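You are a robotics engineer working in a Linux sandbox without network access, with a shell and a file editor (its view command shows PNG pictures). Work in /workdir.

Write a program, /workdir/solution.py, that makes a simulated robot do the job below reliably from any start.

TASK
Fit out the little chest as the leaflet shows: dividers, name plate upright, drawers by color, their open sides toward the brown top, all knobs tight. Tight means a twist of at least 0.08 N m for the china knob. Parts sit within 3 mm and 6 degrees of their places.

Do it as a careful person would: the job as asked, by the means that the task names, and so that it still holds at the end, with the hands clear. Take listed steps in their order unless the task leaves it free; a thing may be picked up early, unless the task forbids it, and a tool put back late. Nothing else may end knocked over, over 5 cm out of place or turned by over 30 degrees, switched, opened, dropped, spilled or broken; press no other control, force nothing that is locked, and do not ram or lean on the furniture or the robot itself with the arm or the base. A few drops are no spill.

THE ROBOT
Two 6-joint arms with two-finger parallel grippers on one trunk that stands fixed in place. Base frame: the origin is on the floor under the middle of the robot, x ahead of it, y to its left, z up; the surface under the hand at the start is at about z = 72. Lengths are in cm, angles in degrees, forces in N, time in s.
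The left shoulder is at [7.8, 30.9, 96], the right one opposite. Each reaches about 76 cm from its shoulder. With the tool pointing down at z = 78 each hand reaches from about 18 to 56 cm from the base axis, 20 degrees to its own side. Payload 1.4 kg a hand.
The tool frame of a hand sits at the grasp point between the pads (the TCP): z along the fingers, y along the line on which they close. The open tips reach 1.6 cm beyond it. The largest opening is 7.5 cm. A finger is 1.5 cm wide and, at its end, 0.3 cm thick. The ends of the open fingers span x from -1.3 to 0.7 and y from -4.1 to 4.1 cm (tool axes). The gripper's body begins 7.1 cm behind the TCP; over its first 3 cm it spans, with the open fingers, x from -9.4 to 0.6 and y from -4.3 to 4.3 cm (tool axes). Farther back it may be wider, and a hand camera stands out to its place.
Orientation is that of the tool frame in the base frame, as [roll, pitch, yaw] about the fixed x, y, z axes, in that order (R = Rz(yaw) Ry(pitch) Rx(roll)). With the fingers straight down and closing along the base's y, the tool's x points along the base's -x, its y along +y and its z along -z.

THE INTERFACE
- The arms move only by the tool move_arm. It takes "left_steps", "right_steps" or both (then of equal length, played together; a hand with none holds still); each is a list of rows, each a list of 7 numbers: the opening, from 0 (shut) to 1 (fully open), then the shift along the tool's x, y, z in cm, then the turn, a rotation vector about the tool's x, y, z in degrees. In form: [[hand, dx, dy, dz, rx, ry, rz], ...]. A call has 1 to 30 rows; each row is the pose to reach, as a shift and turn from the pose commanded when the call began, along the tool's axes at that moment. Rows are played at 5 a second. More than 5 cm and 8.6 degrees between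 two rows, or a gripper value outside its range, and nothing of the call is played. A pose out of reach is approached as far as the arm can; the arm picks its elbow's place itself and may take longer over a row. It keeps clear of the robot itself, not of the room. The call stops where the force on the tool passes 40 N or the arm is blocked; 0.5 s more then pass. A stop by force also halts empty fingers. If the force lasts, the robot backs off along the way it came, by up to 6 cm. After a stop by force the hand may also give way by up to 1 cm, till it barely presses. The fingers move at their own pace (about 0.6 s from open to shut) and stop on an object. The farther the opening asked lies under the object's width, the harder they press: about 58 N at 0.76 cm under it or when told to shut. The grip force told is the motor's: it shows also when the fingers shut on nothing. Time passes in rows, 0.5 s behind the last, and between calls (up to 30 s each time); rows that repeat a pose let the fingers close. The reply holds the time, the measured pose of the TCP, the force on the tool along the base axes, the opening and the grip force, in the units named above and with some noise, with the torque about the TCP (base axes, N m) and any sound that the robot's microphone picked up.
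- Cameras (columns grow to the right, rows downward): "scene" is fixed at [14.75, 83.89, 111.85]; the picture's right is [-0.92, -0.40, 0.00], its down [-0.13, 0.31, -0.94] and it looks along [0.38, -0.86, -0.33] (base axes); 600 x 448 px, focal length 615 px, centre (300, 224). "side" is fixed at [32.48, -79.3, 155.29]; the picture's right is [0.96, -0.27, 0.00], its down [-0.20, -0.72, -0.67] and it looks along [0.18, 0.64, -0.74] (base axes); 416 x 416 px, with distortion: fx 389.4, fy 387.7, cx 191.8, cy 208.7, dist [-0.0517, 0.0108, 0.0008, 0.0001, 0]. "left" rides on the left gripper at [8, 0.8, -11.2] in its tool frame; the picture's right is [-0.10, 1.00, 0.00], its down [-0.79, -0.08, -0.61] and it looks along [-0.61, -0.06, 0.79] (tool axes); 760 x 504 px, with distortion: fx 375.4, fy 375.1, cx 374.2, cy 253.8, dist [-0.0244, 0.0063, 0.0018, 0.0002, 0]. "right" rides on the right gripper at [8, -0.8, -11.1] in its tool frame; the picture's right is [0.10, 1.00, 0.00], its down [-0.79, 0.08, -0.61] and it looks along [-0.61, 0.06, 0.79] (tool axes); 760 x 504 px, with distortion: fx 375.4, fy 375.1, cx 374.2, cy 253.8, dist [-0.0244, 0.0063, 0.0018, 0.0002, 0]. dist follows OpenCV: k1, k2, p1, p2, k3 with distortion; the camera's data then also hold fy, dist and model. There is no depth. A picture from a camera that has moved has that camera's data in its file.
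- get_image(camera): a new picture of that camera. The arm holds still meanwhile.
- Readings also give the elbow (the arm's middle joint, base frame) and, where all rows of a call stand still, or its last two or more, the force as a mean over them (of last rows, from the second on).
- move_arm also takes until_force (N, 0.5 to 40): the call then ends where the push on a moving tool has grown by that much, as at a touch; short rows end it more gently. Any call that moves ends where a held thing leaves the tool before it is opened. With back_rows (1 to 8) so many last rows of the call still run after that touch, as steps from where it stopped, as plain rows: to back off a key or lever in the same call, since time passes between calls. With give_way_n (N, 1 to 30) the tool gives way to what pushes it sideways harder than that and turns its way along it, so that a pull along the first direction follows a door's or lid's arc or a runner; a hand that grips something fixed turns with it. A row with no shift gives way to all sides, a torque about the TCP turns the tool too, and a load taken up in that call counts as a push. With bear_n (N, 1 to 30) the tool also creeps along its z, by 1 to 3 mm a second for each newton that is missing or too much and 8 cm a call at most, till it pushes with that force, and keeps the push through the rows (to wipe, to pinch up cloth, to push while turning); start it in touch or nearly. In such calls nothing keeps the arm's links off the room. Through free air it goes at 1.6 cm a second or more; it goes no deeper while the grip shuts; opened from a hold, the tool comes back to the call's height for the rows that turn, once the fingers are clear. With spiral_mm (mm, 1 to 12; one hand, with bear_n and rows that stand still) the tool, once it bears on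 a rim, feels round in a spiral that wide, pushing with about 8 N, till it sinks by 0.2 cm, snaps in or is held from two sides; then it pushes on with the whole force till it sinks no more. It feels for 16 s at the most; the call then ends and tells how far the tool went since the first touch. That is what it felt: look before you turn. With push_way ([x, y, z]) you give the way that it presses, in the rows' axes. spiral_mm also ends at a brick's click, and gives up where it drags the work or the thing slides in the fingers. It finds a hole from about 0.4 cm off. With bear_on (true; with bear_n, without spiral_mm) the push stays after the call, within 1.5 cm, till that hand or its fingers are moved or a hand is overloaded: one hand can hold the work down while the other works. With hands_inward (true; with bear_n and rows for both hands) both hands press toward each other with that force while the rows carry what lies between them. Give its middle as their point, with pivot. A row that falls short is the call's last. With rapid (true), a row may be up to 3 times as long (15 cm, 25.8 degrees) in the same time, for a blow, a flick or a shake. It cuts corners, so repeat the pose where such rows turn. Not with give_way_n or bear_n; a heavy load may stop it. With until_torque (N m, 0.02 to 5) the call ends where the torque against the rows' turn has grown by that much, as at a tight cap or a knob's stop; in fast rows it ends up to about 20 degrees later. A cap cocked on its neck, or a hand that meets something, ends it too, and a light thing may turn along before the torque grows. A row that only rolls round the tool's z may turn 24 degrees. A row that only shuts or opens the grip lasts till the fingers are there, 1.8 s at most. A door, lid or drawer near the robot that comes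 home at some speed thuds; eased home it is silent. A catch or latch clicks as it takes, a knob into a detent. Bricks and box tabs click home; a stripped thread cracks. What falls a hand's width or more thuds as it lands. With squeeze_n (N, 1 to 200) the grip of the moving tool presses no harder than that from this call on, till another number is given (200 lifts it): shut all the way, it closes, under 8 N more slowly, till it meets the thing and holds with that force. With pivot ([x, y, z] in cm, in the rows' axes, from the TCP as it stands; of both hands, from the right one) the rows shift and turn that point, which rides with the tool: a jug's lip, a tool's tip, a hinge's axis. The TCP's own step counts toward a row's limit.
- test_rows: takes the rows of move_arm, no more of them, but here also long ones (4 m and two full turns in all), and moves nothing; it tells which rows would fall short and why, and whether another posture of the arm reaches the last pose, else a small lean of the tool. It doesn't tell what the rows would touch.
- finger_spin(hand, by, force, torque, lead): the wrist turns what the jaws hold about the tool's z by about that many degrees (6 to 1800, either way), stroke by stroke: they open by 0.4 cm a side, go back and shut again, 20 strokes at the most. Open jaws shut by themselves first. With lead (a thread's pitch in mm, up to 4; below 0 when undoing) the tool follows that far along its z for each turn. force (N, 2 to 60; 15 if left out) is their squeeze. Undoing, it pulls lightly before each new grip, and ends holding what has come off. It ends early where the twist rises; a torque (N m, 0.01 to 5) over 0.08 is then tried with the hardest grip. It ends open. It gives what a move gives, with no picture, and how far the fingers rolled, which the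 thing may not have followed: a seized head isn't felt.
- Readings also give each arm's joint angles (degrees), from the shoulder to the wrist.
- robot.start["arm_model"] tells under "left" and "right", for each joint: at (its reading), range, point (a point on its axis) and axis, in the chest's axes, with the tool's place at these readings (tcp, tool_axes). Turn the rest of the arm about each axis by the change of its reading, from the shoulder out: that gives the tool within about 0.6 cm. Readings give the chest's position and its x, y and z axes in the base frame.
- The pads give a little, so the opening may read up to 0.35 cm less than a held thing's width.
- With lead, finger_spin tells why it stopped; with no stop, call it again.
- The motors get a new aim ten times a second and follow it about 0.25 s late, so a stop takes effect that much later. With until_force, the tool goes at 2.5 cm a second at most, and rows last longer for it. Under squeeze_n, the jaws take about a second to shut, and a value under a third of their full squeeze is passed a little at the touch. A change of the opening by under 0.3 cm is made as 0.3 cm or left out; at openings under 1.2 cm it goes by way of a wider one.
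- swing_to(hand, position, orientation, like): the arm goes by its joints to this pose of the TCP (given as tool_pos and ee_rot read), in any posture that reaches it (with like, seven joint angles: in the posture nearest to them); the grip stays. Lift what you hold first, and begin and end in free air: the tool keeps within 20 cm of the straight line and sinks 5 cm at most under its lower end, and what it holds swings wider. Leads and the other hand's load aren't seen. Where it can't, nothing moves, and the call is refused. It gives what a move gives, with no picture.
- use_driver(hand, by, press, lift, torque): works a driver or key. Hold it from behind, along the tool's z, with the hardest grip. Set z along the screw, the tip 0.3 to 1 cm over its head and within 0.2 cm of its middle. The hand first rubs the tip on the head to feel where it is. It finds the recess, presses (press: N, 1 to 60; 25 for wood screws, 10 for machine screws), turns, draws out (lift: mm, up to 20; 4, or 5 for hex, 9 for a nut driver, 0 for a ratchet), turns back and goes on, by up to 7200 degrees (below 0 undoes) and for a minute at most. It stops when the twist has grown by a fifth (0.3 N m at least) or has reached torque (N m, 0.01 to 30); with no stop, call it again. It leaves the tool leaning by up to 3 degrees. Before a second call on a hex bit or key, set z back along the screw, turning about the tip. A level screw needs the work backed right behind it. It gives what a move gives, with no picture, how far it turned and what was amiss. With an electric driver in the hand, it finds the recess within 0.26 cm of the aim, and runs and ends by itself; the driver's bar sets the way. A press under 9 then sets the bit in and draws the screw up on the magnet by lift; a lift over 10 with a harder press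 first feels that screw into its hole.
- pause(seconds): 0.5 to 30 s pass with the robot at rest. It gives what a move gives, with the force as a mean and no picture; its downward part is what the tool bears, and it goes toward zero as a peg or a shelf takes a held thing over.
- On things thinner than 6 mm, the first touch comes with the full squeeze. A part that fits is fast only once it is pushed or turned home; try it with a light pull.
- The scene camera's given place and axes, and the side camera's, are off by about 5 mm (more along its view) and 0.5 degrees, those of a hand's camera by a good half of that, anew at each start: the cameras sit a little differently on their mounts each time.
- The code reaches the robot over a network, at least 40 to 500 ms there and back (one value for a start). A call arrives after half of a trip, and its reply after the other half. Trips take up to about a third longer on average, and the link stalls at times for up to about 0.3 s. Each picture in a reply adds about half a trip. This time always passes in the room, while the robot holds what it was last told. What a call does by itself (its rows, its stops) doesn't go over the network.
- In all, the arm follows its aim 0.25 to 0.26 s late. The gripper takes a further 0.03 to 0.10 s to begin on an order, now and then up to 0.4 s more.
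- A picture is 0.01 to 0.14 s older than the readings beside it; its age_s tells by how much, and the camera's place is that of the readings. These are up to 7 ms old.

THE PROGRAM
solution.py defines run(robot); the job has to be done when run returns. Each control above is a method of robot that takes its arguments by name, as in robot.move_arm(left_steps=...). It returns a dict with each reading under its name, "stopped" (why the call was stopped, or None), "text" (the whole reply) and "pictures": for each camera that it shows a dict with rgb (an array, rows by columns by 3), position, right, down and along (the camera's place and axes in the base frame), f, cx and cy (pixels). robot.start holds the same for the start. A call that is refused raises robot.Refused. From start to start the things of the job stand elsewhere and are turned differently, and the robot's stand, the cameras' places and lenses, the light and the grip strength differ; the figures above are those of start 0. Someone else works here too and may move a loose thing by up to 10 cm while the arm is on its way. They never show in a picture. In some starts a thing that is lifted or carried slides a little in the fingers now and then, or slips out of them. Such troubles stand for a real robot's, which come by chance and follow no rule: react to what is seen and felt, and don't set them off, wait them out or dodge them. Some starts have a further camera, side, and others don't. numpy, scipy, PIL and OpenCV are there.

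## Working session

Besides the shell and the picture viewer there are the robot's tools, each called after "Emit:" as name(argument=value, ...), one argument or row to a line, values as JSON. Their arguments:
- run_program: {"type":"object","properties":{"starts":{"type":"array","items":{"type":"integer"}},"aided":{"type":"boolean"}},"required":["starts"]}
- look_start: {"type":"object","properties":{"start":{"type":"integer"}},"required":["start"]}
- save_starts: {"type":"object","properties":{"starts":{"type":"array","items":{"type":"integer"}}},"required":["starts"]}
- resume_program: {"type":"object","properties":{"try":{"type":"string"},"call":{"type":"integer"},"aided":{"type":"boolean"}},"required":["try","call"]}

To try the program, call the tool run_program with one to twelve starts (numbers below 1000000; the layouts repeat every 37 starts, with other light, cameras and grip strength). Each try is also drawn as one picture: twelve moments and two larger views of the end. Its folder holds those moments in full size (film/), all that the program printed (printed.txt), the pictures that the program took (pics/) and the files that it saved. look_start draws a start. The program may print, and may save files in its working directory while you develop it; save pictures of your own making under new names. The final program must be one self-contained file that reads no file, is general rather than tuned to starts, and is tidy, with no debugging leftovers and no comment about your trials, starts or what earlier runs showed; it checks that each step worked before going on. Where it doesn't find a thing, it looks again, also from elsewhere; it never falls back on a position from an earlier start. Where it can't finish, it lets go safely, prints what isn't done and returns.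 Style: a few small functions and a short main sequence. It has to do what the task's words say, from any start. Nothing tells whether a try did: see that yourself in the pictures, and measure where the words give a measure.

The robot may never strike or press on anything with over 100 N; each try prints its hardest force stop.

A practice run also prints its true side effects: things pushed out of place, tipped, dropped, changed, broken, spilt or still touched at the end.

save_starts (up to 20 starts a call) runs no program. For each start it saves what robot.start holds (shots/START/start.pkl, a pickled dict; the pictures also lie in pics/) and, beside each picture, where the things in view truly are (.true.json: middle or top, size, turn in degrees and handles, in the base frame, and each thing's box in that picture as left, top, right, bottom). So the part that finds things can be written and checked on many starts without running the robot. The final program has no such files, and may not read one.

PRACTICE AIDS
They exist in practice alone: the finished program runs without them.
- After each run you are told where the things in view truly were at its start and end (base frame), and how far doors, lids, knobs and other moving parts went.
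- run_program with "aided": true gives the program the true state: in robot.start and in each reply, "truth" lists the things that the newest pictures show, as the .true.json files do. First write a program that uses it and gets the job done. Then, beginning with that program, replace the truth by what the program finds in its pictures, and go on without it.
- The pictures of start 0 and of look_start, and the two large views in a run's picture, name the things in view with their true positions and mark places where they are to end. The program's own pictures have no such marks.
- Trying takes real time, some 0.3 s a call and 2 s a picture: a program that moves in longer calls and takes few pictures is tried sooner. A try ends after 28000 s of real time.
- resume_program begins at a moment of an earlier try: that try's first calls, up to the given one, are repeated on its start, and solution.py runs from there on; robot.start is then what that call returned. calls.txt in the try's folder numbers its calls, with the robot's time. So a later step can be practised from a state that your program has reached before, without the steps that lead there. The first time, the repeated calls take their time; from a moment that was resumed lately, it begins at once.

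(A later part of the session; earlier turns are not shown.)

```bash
    poses = shift(*np.outer(np.arange(10), inward).T) @ shift(z=max(TRAVEL - pose[2, 3], 0)) @ pose
    return poses[np.minimum(arm.room(poses), 5 * DEG).argmax()]


def rise(arm):
    if arm.tool[2, 3] < TRAVEL - 1.5:
        arm.line(overhead(arm, arm.tool), step=2.5)


def park(arm):
    if norm((arm.tool - rest_pose(arm))[:3, 3]) > 4:
        rise(arm)
        arm.swing(rest_pose(arm))


def travel(bench, arm, pose):
    """Takes the arm to a pose over the top of all things, with the other arm out of the way."""
    for other in bench.arms:
        if other is not arm:
            park(other)
    rise(arm)
    arm.swing(overhead(arm, pose))
    if pose[2, 3] < TRAVEL:
        arm.line(pose, step=2.5)


def view_options(bench, arm, target, points, *but):
    """Tool poses that show the points round a target, their costs, and the ways from the target to the camera."""
    yaws, pitches, tilts = np.arange(-180, 180, 15) * DEG, np.array([-10, 5, 20, 32]) * DEG, np.array([-20, 0, 20]) * DEG
    poses = np.vstack([viewing_poses(arm, target, distance, yaws, pitches, tilts) for distance in (22, 26, 32)])
    costs = reach_costs(arm, poses, 0) + penalty(poses[:, 2, 3], 83, 84.5)
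    poses, costs = poses[np.isfinite(costs)], costs[np.isfinite(costs)]
    eyes = place(poses, arm.mount[:3, 3])
    hidden = 1 - np.mean([uncovered(eyes, point, bench.covers(*but)) for point in points], 0)
    costs += crowding_costs(bench, poses, 0) + 8 * hidden + (norm(eyes - target) - 22) / 4
    return poses, costs + bench.chance.uniform(0, 1, len(costs)), unit(eyes - target)


def look_closely(bench, part):
    """Two views of a part from nearby and from different sides, of which one faces a broad side."""
    points = carry(part.pose, (part.shape.corners + part.shape.middle) / 2)
    choices = []
    for arm in bench.arms:
        poses, costs, ways = view_options(bench, arm, part.middle, points, part)
        facing = 12 * np.maximum(0.6 - abs(ways @ part.pose[:3, 1]), 0)
        alike = 12 * np.maximum(0.65 - norm(ways[:, None] - ways), 0)
        rolls = arm.solve(poses)[:, 5]
        pairs = (costs + facing)[:, None] + costs + alike + 0.5 * abs(rolls[:, None] - rolls)
        if pairs.size:
            away = norm((arm.tool - part.pose)[:2, 3]) / 30
            choices.append((pairs.min() + away, arm, poses[list(np.unravel_index(pairs.argmin(), pairs.shape))]))
    if not choices:
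        return []
    _, arm, poses = min(choices, key=lambda choice: choice[0])
    return [view_from(bench, arm, pose) for pose in poses]


def view_from(bench, arm, pose):
    rise(arm)
    arm.opening = 0.0
    travel(bench, arm, pose)
    return arm.look()


def view_of(bench, target):
    """A view of a point from wherever that is easiest, or None."""
    options = [(arm, *view_options(bench, arm, target, [target + [0, 0, 4]])[:2]) for arm in bench.arms]
    arm, poses, costs = min(options, key=lambda one: one[2].min(initial=np.inf) + norm(one[0].tool[:3, 3] - target) / 15)
    return view_from(bench, arm, poses[costs.argmin()]) if len(poses) else None


def search(bench, kind, near):
    """Looks over the table, the ground near a point first, till a loose part of the kind shows."""
    targets = np.c_[*grid(np.arange(22, 72, 11), np.arange(-55, 65, 13), [TABLE + 2])]
    targets = targets[bench.beyond(targets) < 7]
    views = []
    for some in np.array_split(targets[np.argsort(norm(targets - near))], len(targets) // 4):
        views += [view for target in some[np.argsort(some[:, 1])] if (view := view_of(bench, target))]
        find_parts(bench, kind, views[-12:])
        if bench.loose(kind):
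            return
    raise Trouble("it isn't in sight")


def settled(bench, kind, pose):
    """The pose, made level where the part stands upright, and with its lowest point on the ground."""
    off = bench.off_boards(carry(pose, kind.shape.corners))
    even = off.min() > 0.5 or off.max() < -0.5
    if lean_of(pose) < (14 if even or kind.rails or kind is KNOBS else 4) * DEG:
        pose = standing(*place(pose, kind.spot), yaw_of(pose)) @ shift(*-np.array(kind.spot))
    elif kind is KNOBS:
        pose = pose @ turn("z", np.arctan2(pose[2, 1], pose[2, 0]))
    lowest = carry(pose, kind.shape.points)[:, 2].min()
    level = BOARD if (off.max() < 0 if even else lowest > (TABLE + BOARD) / 2) else TABLE
    return shift(z=level - lowest) @ pose


def locate(bench, kind, part=None):
    """Makes sure from nearby where a loose part of the kind is and which way round. If it is gone, searches it."""
    near = bench.chest.middle
    for attempt in range(5):
        if not bench.loose(kind):
            search(bench, kind, near)
        part = part if part in bench.parts else min(bench.loose(kind), key=lambda one: norm(one.middle - near))
        views, near = look_closely(bench, part), part.middle
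        bench.parts.remove(part)
        fit = recognize(bench, kind, place(part.pose, kind.spot), views, [part.pose] if views else [])
        vote = direction_vote(kind, fit.pose, views, bench.covers())
        if fit.quality > CLEAR - 0.03 * attempt and abs(vote) > 1 - 0.15 * attempt:
            part.pose = settled(bench, kind, fit.pose @ turn("z", np.pi * (vote < 0)))
            bench.parts.append(part)
            return part
        find_parts(bench, kind, views)
    raise Trouble("it can't be made out")


def see_chest(bench, view):
    """Updates the chest's pose from a view, also if it has been moved."""
    chest = bench.chest.pose
    level = standing(*chest[:2, 3], TABLE, yaw_of(chest))
    covers = bench.covers(bench.chest)
    fit = best_fit(CHEST, [chest], view, loose(1, 2), covers=covers, anchor=level)
    if fit.quality < CLEAR:
        found = spot_chest(view, level @ turn("z", np.arange(-30, 31, 5) * DEG), 11, bench.covers(bench.chest, *bench.fitted()))
        bench.move_chest(found.pose)
        fit = max(fit, best_fit(CHEST, [found.pose], view, loose(1, 2), covers=bench.covers(bench.chest)),
                  key=lambda one: one.evidence)
    bench.move_chest(fit.pose if fit.quality > DOUBTFUL else chest)
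    if fit.quality <= DOUBTFUL:
        raise Trouble("the chest isn't where it was")


E
cat > src/80_handle.py <<'E'
# ---------------------------------------------------------------- taking and setting down

SNUG = np.array([0.2, 0.05, 0.2, 0.8 * DEG, 1.2 * DEG, 0.5 * DEG])


class Hold:
    """A part in a hand. `inner` is its pose in the tool's axes, `seat` its goal in the chest's."""

    def __init__(self, bench, part, move):
        self.bench, self.part, self.move, self.arm = bench, part, move, move.arm
        self.seat = invert(bench.chest.pose) @ move.goal
        planned = invert(move.grip.pose) if part.kind.rails else invert(move.tool) @ move.part
        off = to_twist(invert(self.arm.tool) @ part.pose @ invert(planned))
        self.inner = self.grasped = from_twist(off * [1, 0, 1, 0, 1, 0]) @ planned

    def tools(self, poses):
        return poses @ invert(self.inner)

    def at(self, offsets):
        """The tool poses that hold the part at these offsets from its seat."""
        return self.tools(self.bench.chest.pose @ self.seat @ offsets)

    @property
    def offset(self):
        return invert(self.bench.chest.pose @ self.seat) @ self.arm.tool @ self.inner

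    def fit(self, view, inners, anchor=None):
        tool = self.arm.tool
        fits = [fit_shape(self.part.kind.shape, tool @ inner, view, SNUG, (6, 4, 3, 2), axes=tool @ PADS,
                          anchor=None if anchor is None else tool @ anchor) for inner in inners]
        return max(fits, key=lambda fit: fit.evidence)

    def see_part(self, view, doubt=0.78):
        """Updates the part's pose in the hand. If it doesn't fit well where it was, it may have slid."""
        fit = self.fit(view, [self.inner, *shift([-0.4, -0.2, 0.2, 0.4]) @ self.grasped], self.grasped)
        if fit.quality < doubt:
            x, z, pitch = grid(np.arange(-3, 4) * 0.3, [-0.3, 0.1, 0.5, 0.9], np.arange(-24, 25, 6) * DEG)
            slides = PADS @ shift(x, 0, z) @ turn("y", pitch) @ invert(PADS)
            lean = to_twist(invert(self.move.grip.pose) @ invert(self.grasped))[3]
            lined_up = PADS @ turn("x", lean * np.array([0.5, 1])) @ invert(PADS)
            slid = self.fit(view, np.vstack([slides, lined_up]) @ self.grasped)
            if slid.quality > fit.quality + 0.06:
                fit, self.grasped = slid, invert(self.arm.tool) @ slid.pose
        if fit.quality < DOUBTFUL:
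            raise Trouble("it doesn't sit well in the hand")
        self.inner, self.part.pose = invert(self.arm.tool) @ fit.pose, fit.pose

    def look(self, hovering=True):
        """Looks at the chest and, unless that hides it, at the part in the hand."""
        view = self.arm.look()
        self.part.pose = self.arm.tool @ self.inner
        if hovering:
            self.see_part(view)
        see_chest(self.bench, view)
        if self.part.kind is KNOBS and hovering:
            self.seat[:3, 3] = place(invert(self.bench.chest.pose) @ see_front(self, view).pose, (0, 0, 5.2))
        return view

    def hover(self, offset):
        """Brings the part to an offset from its seat, by sight."""
        for wobble in (False, True):
            self.arm.line(self.at(offset), wobble=wobble)
            self.look()

    def let_go(self, margin=0.6):
        self.part.pose = self.arm.tool @ self.inner
        self.arm.set_gap(self.move.grip.width + 2 * margin, rows=4)
        self.bench.hold = None
        self.arm.line(self.arm.tool @ shift(z=-5), step=1.5)


def sight_again(bench, part, view, radius):
    """Updates the pose of a part that the hand is nearing."""
    if part is bench.chest:
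        return see_chest(bench, view)
    covers = bench.covers(part)
    fits = [fit_upright(part.shape, pose, view, (0.8, 0.15, 4 if part.kind.rails else 1.5, 4), covers)
            for pose in (part.pose, scan(part.shape, part.pose, view, radius, covers)[1])]
    fit = max(fits, key=lambda fit: fit.evidence)
    if fit.quality * paint_match(part.kind, fit.pose, [view], covers) < 0.58:
        raise Trouble("it isn't where it was")
    part.pose = shift(*place(fit.pose, part.kind.spot)) @ turn("z", yaw_of(fit.pose @ invert(part.pose))) @ shift(
        *-place(part.pose, part.kind.spot)) @ part.pose


def grasp(bench, part, move):
    """Closes the fingers on a part, with two looks on the way down."""
    arm, grip = move.arm, invert(move.part) @ move.tool
    part.pose = move.part
    rise(arm)
    arm.reset_aim()
    arm.opening = min((move.grip.width + 2 * MARGIN) / FULL_GAP, 1)
    travel(bench, arm, move.tool @ shift(z=-6))
    sight_again(bench, part, arm.look(), 2)
    if norm((part.pose - move.part)[:3, 3]) > 2.5:
        raise Trouble("it has been moved")
    arm.line(part.pose @ grip @ shift(z=-3))
    sight_again(bench, part, arm.look(), 1)
    arm.shake(part.pose @ grip @ shift(z=np.interp(np.arange(16), [0, 9], [-2.7, 0])))
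    if norm((arm.tool - part.pose @ grip)[:3, 3]) > 1.2:
        raise Trouble("the fingers met something")
    arm.set_gap(0, rows=5, squeeze_n=200)
    if not -0.45 < arm.gap - move.grip.width < 1.2 or arm.gap < 0.15:
        raise Trouble("the fingers didn't close on it")


def pick_up(bench, part, move):
    grasp(bench, part, move)
    if part.kind.rails and bench.level(part.middle) == BOARD:
        bench.parts.append(Part(Kind("rails", part.kind.rails), part.pose))
    arm, hold = move.arm, Hold(bench, part, move)
    bench.hold = hold
    arm.line(shift(z=2.5) @ arm.tool, step=1)
    rise(arm)
    hold.see_part(arm.look())
    return hold


def set_down(hold, stand):
    arm = hold.arm
    travel(hold.bench, arm, hold.tools(shift(z=3) @ stand))
    hold.see_part(arm.look())
    arm.shake(hold.tools(shift(z=np.interp(np.arange(16), [0, 9], [2.7, 0.05])) @ stand))
    hold.let_go(MARGIN)


def recover(bench):
    """After trouble: sets down what a hand still holds, and takes the hands up."""
    hold, bench.hold = bench.hold, None
    for arm in bench.arms:
        with contextlib.suppress(Trouble, arm.robot.Refused):
            if hold and hold.arm is arm and arm.gap > max(hold.move.grip.width - 0.6, 0.15):
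                arm.line(shift(z=3) @ arm.tool)
                stands = free_stands(bench, hold.part, ())
                grip = hold.part.kind.grips.index(hold.move.grip)
                costs = hold_costs(bench, hold.part, stands)[:, bench.arms.index(arm), grip, 0, 0]
                set_down(hold, stands[(costs + lean_of(stands)).argmin()])
        with contextlib.suppress(Trouble, arm.robot.Refused):
            if arm.tool[2, 3] < TRAVEL - 1.5:
                arm.set_gap(arm.gap + 1.5)
                arm.line(arm.tool @ shift(z=-3))
                rise(arm)
        arm.reset_aim()


def drag_chest(bench, move):
    arm = move.arm
    grasp(bench, bench.chest, move)
    way = blend(bench.chest.pose, move.goal, np.linspace(0, 1, 13)[1:])
    arm.play(arm.spaced(arm.solve(way @ move.grip.pose), 1.2))
    arm.shake(np.tile(move.goal @ move.grip.pose, (10, 1, 1)))
    bench.move_chest(arm.tool @ invert(move.grip.pose))
    arm.set_gap(move.grip.width + 2 * MARGIN, rows=4)
    arm.line(arm.tool @ shift(z=-5))
    see_chest(bench, view_of(bench, bench.chest.middle))


def bring_chest(bench, jobs):
    """Drags the chest to where both arms can work on it, after moving aside what is in the way."""
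    for _ in range(7):
        try:
            move = plan_drag(bench, jobs)
            if move is None:
                return
            way = blend(move.part, move.goal, np.linspace(0, 1, 7))
            blocking = [part for part, blocks in in_the_way(bench, way[None]).items() if blocks[0]]
            for part in blocking:
                part = locate(bench, part.kind, part)
                aside = plan_move(bench, part, move.goal @ dict(jobs)[part.kind], way)
                set_down(pick_up(bench, part, aside), aside.goal)
            if not blocking:
                drag_chest(bench, move)
        except Trouble as trouble:
            print("Moving the chest:", trouble)
            recover(bench)


E
cat > src/85_fit.py <<'E'
# ---------------------------------------------------------------- fitting

def spiral(rows, radius, heights):
    """Offsets that wind outward and back to the middle, at heights given for parts of the way."""
    parts = np.linspace(0, 1, rows)
    radii = radius * np.interp(parts, [0, 0.25, 0.8, 1], [0, 0.3, 1, 0])
    angles = 0.75 * np.arange(rows)
    return shift(radii * np.cos(angles), radii * np.sin(angles), np.interp(parts, *zip(*heights)))


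def slide_divider(hold):
    """Sets the near end into its groove, then lowers the far end and slides the divider down."""
    arm, half = hold.arm, hold.part.kind.shape.bounds[1, 0]
    rows = np.arange(22)

    def near_end(x, y, z, raised, yaw=0):
        return shift(x - half, y, RIM - FLOOR + z) @ turn("z", yaw) @ turn("y", -raised / half / 2) @ shift(half)

    def near_end_seen():
        hold.look(hovering=False)
        return place(hold.offset, (-half, 0, 0))

    travel(hold.bench, arm, hold.at(near_end(0, 0, 3.5, 1.5)))
    for _ in range(6):
        hold.hover(near_end(0, 0, 1.4, 1.5))
        feeling = 0.2 * np.sin(rows * 2 * np.pi / 9) * (rows < 18)
        arm.shake(hold.at(near_end(0, feeling, np.interp(rows, [0, 3, 21], [0.9, 0.2, -1.1]), 1.5)))
        _, across, height = near_end_seen()
        if height < RIM - FLOOR - 0.4 and abs(across) < 0.14:
            raised = np.interp(rows, [0, 2, 21], [1.5, 1, -0.45])
            arm.shake(hold.at(near_end(-0.2, 0, -1.1, raised, 0.1 / half * np.sin(rows * 2 * np.pi / 7))))
            near_end_seen()
            arm.shake(hold.at(shift(z=np.linspace(3.5, -0.2, 12))))
            if near_end_seen()[2] < 0.8:
                return
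        arm.line(shift(z=RIM - FLOOR + 1.5 - place(hold.offset, (-half, 0, 0))[2]) @ arm.tool, step=1)
    raise Trouble("it doesn't enter the grooves")


def lower_into(hold, entry, offsets, enough):
    """Hovers over the seat and feels the way down by the offsets, till the part has sunk to a height."""
    travel(hold.bench, hold.arm, hold.at(shift(z=entry + 3.5)))
    for _ in range(6):
        hold.hover(shift(z=entry + 1.6))
        hold.arm.shake(hold.at(offsets))
        hold.look(hovering=False)
        if enough(hold):
            return
        hold.arm.line(shift(z=entry + 1.5 - hold.offset[2, 3]) @ hold.arm.tool, step=1)
    raise Trouble("it doesn't go in")


def slide_drawer(hold):
    """The fingers let go above the other drawers, and it slides down the rest of the way."""
    lower_into(hold, 4.3, spiral(22, 0.15, [(0, 5.3), (0.15, 4.6), (1, 3.0)]), lambda hold: hold.offset[2, 3] < 3.8)
    hold.arm.shake(hold.at(shift(z=np.linspace(3.0, 1.0, 10))))


def pin_plate(hold):
    offsets = spiral(44, 0.2, [(0, 1.7), (0.07, 1.0), (0.3, -0.1), (1, -0.6)])
    twists = turn("z", 1.5 * DEG * np.sin(np.arange(44) * 2 * np.pi / 11) * (np.arange(44) < 38))
    lower_into(hold, 0.75, offsets @ twists, lambda hold: hold.offset[2, 3] < 0.4)


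def see_front(hold, view, lift=0.0):
    """Fits the front of the drawer under a knob's seat, lifted by so much."""
    bench = hold.bench
    drawer = min((part for part in bench.fitted() if part.kind in DRAWERS),
                 key=lambda part: norm((part.seat - hold.seat)[:2, 3]))
    spread = np.array([0.15, 0.15, 0.1 if lift else 0.05, 0.3 * DEG, 0.3 * DEG, 2 * DEG])
    return fit_shape(FRONT, drawer.pose @ shift(z=lift), view, spread, (4, 3, 2), bench.covers(drawer, bench.chest))


def caught_stud(hold):
    """Tries the knob with a light pull: on its stud, it takes the drawer along."""
    before = hold.offset[2, 3]
    if before > 1.3:
        return False
    hold.arm.shake(hold.at(shift(z=np.linspace(before, before + 1.3, 8))))
    view = hold.look(hovering=False)
    lift = hold.offset[2, 3] - before
    return see_front(hold, view, lift).evidence > see_front(hold, view).evidence


def rolled(hold, start, end, height):
    """Joint angles that turn the hand about the knob's seat, from one roll of the wrist to another."""
    yaws = np.arange(-180, 180) * DEG
    rolls = hold.arm.solve(hold.at(standing(0, 0, height, yaws)))[:, 5]
    order = np.argsort(rolls)
    wanted = np.linspace(start, end, int(abs(end - start) / (7.4 * DEG)) + 2)[1:]
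    return hold.arm.solve(hold.at(standing(0, 0, height, np.interp(wanted, rolls[order], np.unwrap(yaws[order])))))


def regrip(hold, roll, look):
    arm = hold.arm
    arm.set_gap(5, rows=2)
    arm.send(rolled(hold, arm.aim[5], roll, 0.5))
    if look:
        hold.look(hovering=False)
    arm.play(rolled(hold, roll, roll, 0.4))
    arm.set_gap(0, rows=6, squeeze_n=20)
    if not 1.9 < arm.gap < 2.6:
        raise Trouble("the knob isn't on its stud")


def screw_knob(hold):
    """Sets the knob on its stud and turns it, stroke by stroke, till the fingers slip on it."""
    arm, end = hold.arm, 106 * DEG
    lower_into(hold, 1.0, spiral(44, 0.25, [(0, 2), (0.07, 1.3), (0.33, 0), (1, -0.3)]), caught_stud)
    arm.shake(hold.at(shift(z=np.linspace(1.7, 0, 8))))
    hold.bench.hold = None
    for stroke in range(24):
        stopped = arm.send(rolled(hold, min(arm.aim[5], end - 10 * DEG), end, -0.4), until_torque=0.12, squeeze_n=20)
        if stopped:
            regrip(hold, min(arm.aim[5], 60 * DEG), True)
            arm.play(rolled(hold, arm.aim[5], arm.aim[5] + 35 * DEG, -0.4))
            if arm.reply[arm.name + "_torque"][2] > 0.17:
                return
        regrip(hold, -end, stroke % 3 == 0)
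    raise Trouble("it doesn't get tight")


def height_in_chest(bench, part, view):
    """How far above its seat a view shows a fitted part, or None if it isn't there."""
    see_chest(bench, view)
    shape = FRONT if part.kind in DRAWERS else part.kind.shape
    spread = np.array([0.08, 0.08, 0.25, 1.5 * DEG, 1.5 * DEG, 2 * DEG])
    fits = [fit_shape(shape, part.pose @ shift(z=z), view, spread, (5, 3, 2), bench.covers(part))
            for z in np.arange(0, 2.6, 0.5)]
    fit = max(fits, key=lambda fit: fit.evidence + 0.1 * fit.count * (fit is fits[0]))
    return (invert(part.pose) @ fit.pose)[2, 3] if fit.quality > DOUBTFUL else None


def press_home(bench, part, arm):
    """Presses a part down with the shut fingertips, beside its middle."""
    top = place(part.pose, (1.5, 0, part.shape.boxes[0, 1, 2] if part.kind in DRAWERS else part.shape.bounds[1, 2]))
    tools = pointing_down(*top, np.arange(0, 360, 15) * DEG, 11 * DEG) @ shift(z=-1.6)
    tool = tools[reach_costs(arm, tools, 4).argmin()]
    arm.opening = 0.0
    travel(bench, arm, shift(z=4) @ tool)
    arm.shake(shift(z=np.linspace(3.5, -1.2, 16)) @ tool)
    arm.line(shift(z=6) @ tool)


def check_seated(bench, part, arm):
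    """Looks whether a fitted part is home, and presses it if it stands high. If it is elsewhere, it is loose again."""
    height = height_in_chest(bench, part, arm.look())
    for _ in range(3):
        if height is not None and height < 0.3:
            return
        if height is not None and part.kind is not KNOBS:
            press_home(bench, part, arm)
        height = height_in_chest(bench, part, view_of(bench, part.middle))
    if height is None or height >= 0.3:
        part.seat = None
        raise Trouble("it isn't home")


E
cat > src/90_main.py <<'E'
# ---------------------------------------------------------------- the job

CELLS = [shift(x * CELL_X, y * CELL_Y / 2) for y in (1, -1) for x in (-1, 0, 1)]
STEPS = [(slide_divider, [(LONG, shift(z=FLOOR))]),
         (slide_divider, [(SHORT, standing(x * CELL_X / 2, 0, FLOOR, 90 * DEG)) for x in (-1, 1)]),
         (pin_plate, [(NAME_PLATE, shift(0, 6.85, RIM))]),
         (slide_drawer, [(kind, shift(z=0.95) @ cell) for kind, cell in zip(DRAWERS, CELLS)]),
         (screw_knob, [(KNOBS, shift(z=6.15) @ cell) for cell in CELLS])]


def open_jobs(bench, steps=STEPS):
    done = [part.seat for part in bench.fitted()] if bench else []
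    return [(kind, seat) for _, jobs in steps for kind, seat in jobs if not any(seat is one for one in done)]


def take_stock(arms):
    for arm in arms:
        arm.swing(rest_pose(arm))
    chest, views = calibrate(arms)
    bench = Bench(arms, chest, find_boards(views))
    for kind in KINDS:
        find_parts(bench, kind, views)
    return bench


def fit_part(bench, kind, seat, insert):
    """Brings a part of the kind to its seat, by way of the table if it must be turned or change hands."""
    part = None
    for _ in range(6):
        part = locate(bench, kind, part)
        move = plan_move(bench, part, bench.chest.pose @ seat)
        hold = pick_up(bench, part, move)
        if move.final:
            insert(hold)
            hold.let_go()
            part.seat, part.pose = seat, bench.chest.pose @ seat
            return check_seated(bench, part, move.arm)
        set_down(hold, move.goal)


def do_step(bench, step):
    """Tries the step's jobs in turn till all are done. Tells whether they are."""
    for _ in range(5):
        for kind, seat in open_jobs(bench, [step]):
            try:
                fit_part(bench, kind, seat, step[0])
            except (Trouble, bench.arms[0].robot.Refused) as trouble:
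                print(f"{kind.name}: {trouble}")
                recover(bench)
        if not open_jobs(bench, [step]):
            return True
    return False


def run(robot):
    arms, bench = [Arm(robot, "right"), Arm(robot, "left")], None
    try:
        bench = take_stock(arms)
        bring_chest(bench, open_jobs(bench))
        all(do_step(bench, step) for step in STEPS)
        for arm in arms:
            park(arm)
    except (Trouble, robot.Refused) as trouble:
        print("Stopped:", trouble)
    missing = [kind.name for kind, _ in open_jobs(bench)]
    print("Not fitted: " + ", ".join(missing) if missing else "The chest is fitted out.")
E
cat > dev_log.py <<'E'
# development wrapper: logging only
import pickle,time,traceback
np.set_printoptions(precision=2,suppress=True,linewidth=220)
DEV={'n':0,'t':0,'truth':None,'bench':None,'cps':[]}
LOG=[]
def say(*a): print('%d/%ds'%(DEV['n'],DEV['t']),*a,flush=True)
def tw(p): t=to_twist(p); return np.r_[t[:3],t[3:]/DEG]
class Rec:
    def __init__(s,robot): s.r=robot; s.start=robot.start; s.Refused=robot.Refused; s.last=robot.start
    def __getattr__(s,n):
        def f(**k):
            try: s.last=getattr(s.r,n)(**k)
            except s.Refused as e: say('REFUSED',n,e); raise
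            DEV['n']+=1; DEV['t']=s.last.get('time',DEV['t']) or DEV['t']
            if s.last.get('stopped'): say('  stop:',s.last['stopped'][:110])
            for l in s.last.get('text','').split('\n'):
                if 'sound' in l or 'heard' in l: say('  ',l[:100])
            return s.last
        return f
_look=Arm.look
def look(a,masked=True):
    v=_look(a,masked); p=a.robot.last['pictures'][a.name]; v.n=len(LOG); DEV['truth']=a.robot.last.get('truth')
    b=DEV['bench']
    LOG.append(dict(call=DEV['n'],h=a.name,joints=a.joints,aim=a.aim,gap=a.gap,pic=dict(p,rgb=cv2.imencode('.jpg',p['rgb'],[1,95,cv2.IMWRITE_JPEG_SAMPLING_FACTOR,cv2.IMWRITE_JPEG_SAMPLING_FACTOR_444])[1]),masked=masked,truth=DEV['truth'],fits=[],parts=snapshot(b) if b else None)); return v
Arm.look=look
def snapshot(b): return [(p.kind.name,p.pose,p.seat,p.kind.shape.bounds[1,0]) for p in b.parts]
def note(v,shape,pose): LOG[v.n]['fits'].append(([k for k in 'CHEST LONG_DIVIDER SHORT_DIVIDER PLATE DRAWER FRONT KNOB'.split() if globals()[k] is shape][0],pose))
def tru(part):
    T=[t for t in DEV['truth'] or [] if part.kind.name.split()[0] in t['name']]
    if not T: return ''
    t=min(T,key=lambda t:norm(np.array(t['centre'])-part.middle)); return 'T%s y%d t%d'%(t['centre'],t['yaw'],t['tilt'])
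def wrap(owner,name,after=None,before=None):
    d=globals() if owner is None else None
    f=d[name] if d else getattr(owner,name)
    def g(*a,**k):
        s=before(*a,**k) if before else None
        r=f(*a,**k)
        if after: after(r,s,*a,**k)
        return r
    if d: d[name]=g
    else: setattr(owner,name,g)
def pdesc(p): return '%s %s l%d y%d'%(p.kind.name,p.middle.round(1),lean_of(p.pose)/DEG,yaw_of(p.pose)/DEG)
def mdesc(m,kind):
    g=m.grip.pose; return '%s w%.1f slant%d lean%d roll%d room%d -> %s %s l%d'%(m.arm.name,m.grip.width,round(np.arccos(np.clip(-g[2,2],-1,1))/DEG),round(to_twist(invert(m.part@g)@m.tool)[3]/DEG),m.arm.solve(m.tool)[5]/DEG,m.arm.room(m.tool)/DEG,'SEAT' if m.final else 'stand',m.goal[:2,3].round(1),lean_of(m.goal)/DEG)
LAST={}
wrap(None,'best_fit',lambda r,s,shape,*a,**k: LAST.__setitem__('bf',r))
wrap(None,'recognize',lambda r,s,*a,**k: LAST.__setitem__('rec',r))
wrap(None,'direction_vote',lambda r,s,kind,pose,views,*a: (say(' close q%.2f vote %.1f pics'%(LAST['rec'].quality,r),[v.n for v in views]),[note(v,kind.shape,pose) for v in views]))
wrap(None,'locate',lambda r,s,*a,**k: say('LOCATE',pdesc(r),tru(r)))
wrap(None,'search',None,lambda b,kind,near: say('SEARCH',kind.name))
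wrap(None,'plan_move',lambda r,s,b,p,*a: say(' plan',mdesc(r,p.kind)))
wrap(None,'plan_drag',lambda r,s,b,*a: say('DRAG',b.chest.pose[:2,3],round(yaw_of(b.chest.pose)/DEG),r and mdesc(r,FRAME)+' yaw %d'%(yaw_of(r.goal)/DEG)))
wrap(None,'paint_match',lambda r,s,*a: LAST.__setitem__('pm',r))
wrap(None,'sight_again',lambda r,s,b,p,v,rad: (note(v,p.kind.shape,p.pose),say('  sight #%d'%v.n,(p.pose-s)[:3,3],'paint %.2f'%LAST.get('pm',0))),lambda b,p,v,rad: p.pose)
wrap(None,'grasp',lambda r,s,b,p,m: say('  grasped',tw(invert(p.pose@invert(m.part)@m.tool)@m.arm.tool),'gap',m.arm.gap))
wrap(Hold,'fit',lambda r,s,*a: LAST.setdefault('hq',[]).append(round(r.quality,2)))
def _sp(r,s,h,v,*a): note(v,h.part.kind.shape,h.part.pose); LAST['inhand']='q%s %s'%(np.array(LAST.pop('hq')),tw(invert(PADS)@h.inner@h.move.grip.pose@PADS).round(1)); 
wrap(Hold,'see_part',_sp)
wrap(None,'pick_up',lambda r,s,*a: say('  held #%d'%(len(LOG)-1),LAST['inhand'],'gap',r.arm.gap))
wrap(None,'see_chest',lambda r,s,b,v: (note(v,CHEST,b.chest.pose),LAST.__setitem__('mv',tw(invert(s)@b.chest.pose)[[0,1,5]].round(1))),lambda b,v: b.chest.pose)
wrap(Hold,'look',lambda r,s,h,hovering=True: say('   #%d'%r.n,'off',tw(h.offset),'cq%.2f'%LAST['bf'].quality,LAST['mv'],LAST['inhand'] if hovering else '',tru(h.part)))
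wrap(None,'see_front',lambda r,s,h,v,lift=0: (note(v,FRONT,r.pose),say('    front q%.2f lift %.1f'%(r.quality,lift))))
wrap(None,'height_in_chest',lambda r,s,b,p,v: say('  HEIGHT #%d'%v.n,p.kind.name,r and round(r,2),tru(p)))
wrap(None,'regrip',None,lambda h,roll,look: say('    stroke to %d tz %.2f F %s'%(h.arm.joints[5]/DEG,h.arm.reply[h.arm.name+'_torque'][2],h.arm.reply[h.arm.name+'_force'])))
wrap(Hold,'let_go',None,lambda h,*a: say('  let go tz %.2f'%h.arm.reply[h.arm.name+'_torque'][2],h.arm.reply[h.arm.name+'_force']))
def checkpoint(b,tag):
    DEV['bench']=b; DEV['cps'].append(dict(call=DEV['n'],tag=tag,parts=snapshot(b),boards=b.boards,arms={a.name:(a.errors,a.mount,a.read_mount,a.white,a.opening) for a in b.arms})); say('CP',len(DEV['cps'])-1,tag)
wrap(None,'fit_part',None,lambda b,kind,*a: checkpoint(b,kind.name))
wrap(None,'bring_chest',None,lambda b,*a: (checkpoint(b,'drag'),[say('  ',pdesc(p)) for p in b.parts] if 0 else say('stock',len(b.parts))))
def restore(robot,cp):
    arms=[]
    for h in ('right','left'):
        a=Arm.__new__(Arm); a.robot=robot; a.name=h; a.side=1 if h=='left' else -1
        a.errors,a.mount,a.read_mount,a.white,a.opening=cp['arms'][h]
        a.take_reply(robot.pause(seconds=.5)); a.aim=a.joints; a.reset_aim(); arms.append(a)
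    b=Bench(arms,cp['parts'][0][1],cp['boards']); K={k.name:k for k in KINDS}
    for n,pose,seat,half in cp['parts'][1:]:
        if seat is not None: seat=min((s for _,jobs in STEPS for k,s in jobs),key=lambda s:abs(s-seat).sum())
        b.parts.append(Part(K[n] if n in K else Kind('rails',(LONG if half>6 else SHORT).rails),pose,seat))
    return b
_run=run
def run(robot):
    robot=Rec(robot); t0=time.time()
    try:
        if 'STATE' in globals():
            b=restore(robot,STATE)
            if STATE['tag']=='drag': bring_chest(b,open_jobs(b))
            all(do_step(b,s) for s in STEPS[:globals().get('UPTO',9)]); [park(a) for a in b.arms]
        else: _run(robot)
    except Exception: traceback.print_exc()
    finally:
        b=DEV['bench']
        pickle.dump(dict(log=LOG,cps=DEV['cps'],arms={a.name:(a.errors,a.mount,a.read_mount) for a in b.arms} if b else None,white={a.name:a.white for a in b.arms} if b else None),open('data.pkl','wb'))
        say('END real %ds pics %d open %s'%(time.time()-t0,len(LOG),[k.name for k,_ in open_jobs(b)]))
E
cat > mkstate.py <<'E'
import pickle,sys,base64
cp=pickle.load(open(f'runs/{sys.argv[1]}/data.pkl','rb'))['cps'][int(sys.argv[2])]
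open('state.py','w').write("import base64\nSTATE=pickle.loads(base64.b64decode(%r))\nUPTO=%s\n"%(base64.b64encode(pickle.dumps(cp)),(sys.argv+['9'])[3])); print(cp['call'],cp['tag'])
E
python build.py dev_log.py && python -c "import solution" && python -m pyflakes lib.py 2>&1 | head; cat > p1b.py <<'E'
from p1 import *
JOBS=open_jobs(None)
for s in eval(sys.argv[1]):
    b=bench_of(s); t0=time.time(); c0=b.chest.pose; o=[]
    for it in range(4):
        m=plan_drag(b,JOBS)
        if not m: break
        way=blend(m.part,m.goal,np.linspace(0,1,7)); bl=[p for p,k in in_the_way(b,way[None]).items() if k[0]]
        for p in bl:
            try: a=plan_move(b,p,m.goal@dict(JOBS)[p.kind],way); p.pose=a.goal; o.append(p.kind.name[:4]+':'+desc(a))
            except Trouble: o.append('FAIL '+p.kind.name)
        if not bl: b.move_chest(m.goal); o.append('drag '+desc(m))
    print(s,c0[:2,3],o,b.chest.pose[:2,3],round(yaw_of(invert(c0)@b.chest.pose)/DEG),'w%.0f'%working_costs(b,b.chest.pose[None],JOBS)[0],'%.0fs'%(time.time()-t0),flush=True)
    out=[]
    for kind,seat in JOBS[:3]:
        p=b.loose(kind)[0]
        try: m=plan_move(b,p,b.chest.pose@seat); out.append(desc(m)+'>'*(not m.final))
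        except Trouble: out.append('FAIL')
        p.seat=seat;p.pose=b.chest.pose@seat
    print('    ',out)
E
export OMP_NUM_THREADS=1 OPENBLAS_NUM_THREADS=1
(python -W ignore p1b.py "[41,43,51]" > v/a.txt 2>&1 &) ; python -W ignore p1b.py "[57,72,37]" > v/b.txt 2>&1; sleep 20; cat v/a.txt v/b.txt
```

```text
python3.13: No module named pyflakes
41 [44.5 17.9] ['FAIL grey drawer', 'FAIL grey drawer', 'FAIL grey drawer', 'FAIL grey drawer'] [44.5 17.9] 0 w46 41s
     ['L/s22/l-8', 'L/s22/l27', 'L/s22/l15']
43 [54.5  4.8] ['drag R/s15'] [46.5  4.8] 0 w26 15s
57 [51.3  2.2] ['drag L'] [43.3  4.2] -60 w22 15s
     ['R/l22', 'R/s11', 'R/s11']
72 [55.8  8.6] ['drag L'] [41.8 10.6] 30 w23 18s
     ['R/s11/l15', 'R/s22', 'R/s11']
37 [52.9 -5.4] ['drag R'] [ 42.9 -11.4] -15 w11 17s
     ['R/l-15', 'R', 'R/l8']
```

```bash
cd /workdir && wc -l src/* && cat build.py && cat dev_log.py && cat mkstate.py
```

```text
   25 src/00_head.py
  142 src/10_geometry.py
  271 src/20_vision.py
  147 src/30_arm.py
  122 src/40_shapes.py
  113 src/45_parts.py
  134 src/50_calibrate.py
   60 src/55_bench.py
  173 src/60_find.py
  178 src/70_plan.py
  140 src/75_look.py
  177 src/80_handle.py
  158 src/85_fit.py
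   66 src/90_main.py
 1906 total
import glob,sys,os
def lib(): return ''.join(open(f).read() for f in sorted(glob.glob('/workdir/src/*.py')))
src=lib()
open('/workdir/lib.py','w').write(src)
extra=''.join(open(f).read()+'\n' for f in sys.argv[1:])
if extra or 'def run(' in src: open('/workdir/solution.py','w').write(src.rstrip()+'\n'+('\n\n'+extra if extra else ''))
# development wrapper: logging only
import pickle,time,traceback
np.set_printoptions(precision=2,suppress=True,linewidth=220)
DEV={'n':0,'t':0,'truth':None,'bench':None,'cps':[]}
LOG=[]
def say(*a): print('%d/%ds'%(DEV['n'],DEV['t']),*a,flush=True)
def tw(p): t=to_twist(p); return np.r_[t[:3],t[3:]/DEG]
class Rec:
    def __init__(s,robot): s.r=robot; s.start=robot.start; s.Refused=robot.Refused; s.last=robot.start
    def __getattr__(s,n):
        def f(**k):
            try: s.last=getattr(s.r,n)(**k)
            except s.Refused as e: say('REFUSED',n,e); raise
            DEV['n']+=1; DEV['t']=s.last.get('time',DEV['t']) or DEV['t']
            if s.last.get('stopped'): say('  stop:',s.last['stopped'][:110])
            for l in s.last.get('text','').split('\n'):
                if 'sound' in l or 'heard' in l: say('  ',l[:100])
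            return s.last
        return f
_look=Arm.look
def look(a,masked=True):
    v=_look(a,masked); p=a.robot.last['pictures'][a.name]; v.n=len(LOG); DEV['truth']=a.robot.last.get('truth')
    b=DEV['bench']
    LOG.append(dict(call=DEV['n'],h=a.name,joints=a.joints,aim=a.aim,gap=a.gap,pic=dict(p,rgb=cv2.imencode('.jpg',p['rgb'],[1,95,cv2.IMWRITE_JPEG_SAMPLING_FACTOR,cv2.IMWRITE_JPEG_SAMPLING_FACTOR_444])[1]),masked=masked,truth=DEV['truth'],fits=[],parts=snapshot(b) if b else None)); return v
Arm.look=look
def snapshot(b): return [(p.kind.name,p.pose,p.seat,p.kind.shape.bounds[1,0]) for p in b.parts]
def note(v,shape,pose): LOG[v.n]['fits'].append(([k for k in 'CHEST LONG_DIVIDER SHORT_DIVIDER PLATE DRAWER FRONT KNOB'.split() if globals()[k] is shape][0],pose))
def tru(part):
    T=[t for t in DEV['truth'] or [] if part.kind.name.split()[0] in t['name']]
    if not T: return ''
    t=min(T,key=lambda t:norm(np.array(t['centre'])-part.middle)); return 'T%s y%d t%d'%(t['centre'],t['yaw'],t['tilt'])
def wrap(owner,name,after=None,before=None):
    d=globals() if owner is None else None
    f=d[name] if d else getattr(owner,name)
    def g(*a,**k):
        s=before(*a,**k) if before else None
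        r=f(*a,**k)
        if after: after(r,s,*a,**k)
        return r
    if d: d[name]=g
    else: setattr(owner,name,g)
def pdesc(p): return '%s %s l%d y%d'%(p.kind.name,p.middle.round(1),lean_of(p.pose)/DEG,yaw_of(p.pose)/DEG)
def mdesc(m,kind):
    g=m.grip.pose; return '%s w%.1f slant%d lean%d roll%d room%d -> %s %s l%d'%(m.arm.name,m.grip.width,round(np.arccos(np.clip(-g[2,2],-1,1))/DEG),round(to_twist(invert(m.part@g)@m.tool)[3]/DEG),m.arm.solve(m.tool)[5]/DEG,m.arm.room(m.tool)/DEG,'SEAT' if m.final else 'stand',m.goal[:2,3].round(1),lean_of(m.goal)/DEG)
LAST={}
wrap(None,'best_fit',lambda r,s,shape,*a,**k: LAST.__setitem__('bf',r))
wrap(None,'recognize',lambda r,s,*a,**k: LAST.__setitem__('rec',r))
wrap(None,'direction_vote',lambda r,s,kind,pose,views,*a: (say(' close q%.2f vote %.1f pics'%(LAST['rec'].quality,r),[v.n for v in views]),[note(v,kind.shape,pose) for v in views]))
wrap(None,'locate',lambda r,s,*a,**k: say('LOCATE',pdesc(r),tru(r)))
wrap(None,'search',None,lambda b,kind,near: say('SEARCH',kind.name))
wrap(None,'plan_move',lambda r,s,b,p,*a: say(' plan',mdesc(r,p.kind)))
wrap(None,'plan_drag',lambda r,s,b,*a: say('DRAG',b.chest.pose[:2,3],round(yaw_of(b.chest.pose)/DEG),r and mdesc(r,FRAME)+' yaw %d'%(yaw_of(r.goal)/DEG)))
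wrap(None,'paint_match',lambda r,s,*a: LAST.__setitem__('pm',r))
wrap(None,'sight_again',lambda r,s,b,p,v,rad: (note(v,p.kind.shape,p.pose),say('  sight #%d'%v.n,(p.pose-s)[:3,3],'paint %.2f'%LAST.get('pm',0))),lambda b,p,v,rad: p.pose)
wrap(None,'grasp',lambda r,s,b,p,m: say('  grasped',tw(invert(p.pose@invert(m.part)@m.tool)@m.arm.tool),'gap',m.arm.gap))
wrap(Hold,'fit',lambda r,s,*a: LAST.setdefault('hq',[]).append(round(r.quality,2)))
def _sp(r,s,h,v,*a): note(v,h.part.kind.shape,h.part.pose); LAST['inhand']='q%s %s'%(np.array(LAST.pop('hq')),tw(invert(PADS)@h.inner@h.move.grip.pose@PADS).round(1)); 
wrap(Hold,'see_part',_sp)
wrap(None,'pick_up',lambda r,s,*a: say('  held #%d'%(len(LOG)-1),LAST['inhand'],'gap',r.arm.gap))
wrap(None,'see_chest',lambda r,s,b,v: (note(v,CHEST,b.chest.pose),LAST.__setitem__('mv',tw(invert(s)@b.chest.pose)[[0,1,5]].round(1))),lambda b,v: b.chest.pose)
wrap(Hold,'look',lambda r,s,h,hovering=True: say('   #%d'%r.n,'off',tw(h.offset),'cq%.2f'%LAST['bf'].quality,LAST['mv'],LAST['inhand'] if hovering else '',tru(h.part)))
wrap(None,'see_front',lambda r,s,h,v,lift=0: (note(v,FRONT,r.pose),say('    front q%.2f lift %.1f'%(r.quality,lift))))
wrap(None,'height_in_chest',lambda r,s,b,p,v: say('  HEIGHT #%d'%v.n,p.kind.name,r and round(r,2),tru(p)))
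wrap(None,'regrip',None,lambda h,roll,look: say('    stroke to %d tz %.2f F %s'%(h.arm.joints[5]/DEG,h.arm.reply[h.arm.name+'_torque'][2],h.arm.reply[h.arm.name+'_force'])))
wrap(Hold,'let_go',None,lambda h,*a: say('  let go tz %.2f'%h.arm.reply[h.arm.name+'_torque'][2],h.arm.reply[h.arm.name+'_force']))
def checkpoint(b,tag):
    DEV['bench']=b; DEV['cps'].append(dict(call=DEV['n'],tag=tag,parts=snapshot(b),boards=b.boards,arms={a.name:(a.errors,a.mount,a.read_mount,a.white,a.opening) for a in b.arms})); say('CP',len(DEV['cps'])-1,tag)
wrap(None,'fit_part',None,lambda b,kind,*a: checkpoint(b,kind.name))
wrap(None,'bring_chest',None,lambda b,*a: (checkpoint(b,'drag'),[say('  ',pdesc(p)) for p in b.parts] if 0 else say('stock',len(b.parts))))
def restore(robot,cp):
    arms=[]
    for h in ('right','left'):
        a=Arm.__new__(Arm); a.robot=robot; a.name=h; a.side=1 if h=='left' else -1
        a.errors,a.mount,a.read_mount,a.white,a.opening=cp['arms'][h]
        a.take_reply(robot.pause(seconds=.5)); a.aim=a.joints; a.reset_aim(); arms.append(a)
    b=Bench(arms,cp['parts'][0][1],cp['boards']); K={k.name:k for k in KINDS}
    for n,pose,seat,half in cp['parts'][1:]:
        if seat is not None: seat=min((s for _,jobs in STEPS for k,s in jobs),key=lambda s:abs(s-seat).sum())
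        b.parts.append(Part(K[n] if n in K else Kind('rails',(LONG if half>6 else SHORT).rails),pose,seat))
    return b
_run=run
def run(robot):
    robot=Rec(robot); t0=time.time()
    try:
        if 'STATE' in globals():
            b=restore(robot,STATE)
            if STATE['tag']=='drag': bring_chest(b,open_jobs(b))
            all(do_step(b,s) for s in STEPS[:globals().get('UPTO',9)]); [park(a) for a in b.arms]
        else: _run(robot)
    except Exception: traceback.print_exc()
    finally:
        b=DEV['bench']
        pickle.dump(dict(log=LOG,cps=DEV['cps'],arms={a.name:(a.errors,a.mount,a.read_mount) for a in b.arms} if b else None,white={a.name:a.white for a in b.arms} if b else None),open('data.pkl','wb'))
        say('END real %ds pics %d open %s'%(time.time()-t0,len(LOG),[k.name for k,_ in open_jobs(b)]))
import pickle,sys,base64
cp=pickle.load(open(f'runs/{sys.argv[1]}/data.pkl','rb'))['cps'][int(sys.argv[2])]
open('state.py','w').write("import base64\nSTATE=pickle.loads(base64.b64decode(%r))\nUPTO=%s\n"%(base64.b64encode(pickle.dumps(cp)),(sys.argv+['9'])[3])); print(cp['call'],cp['tag'])
```

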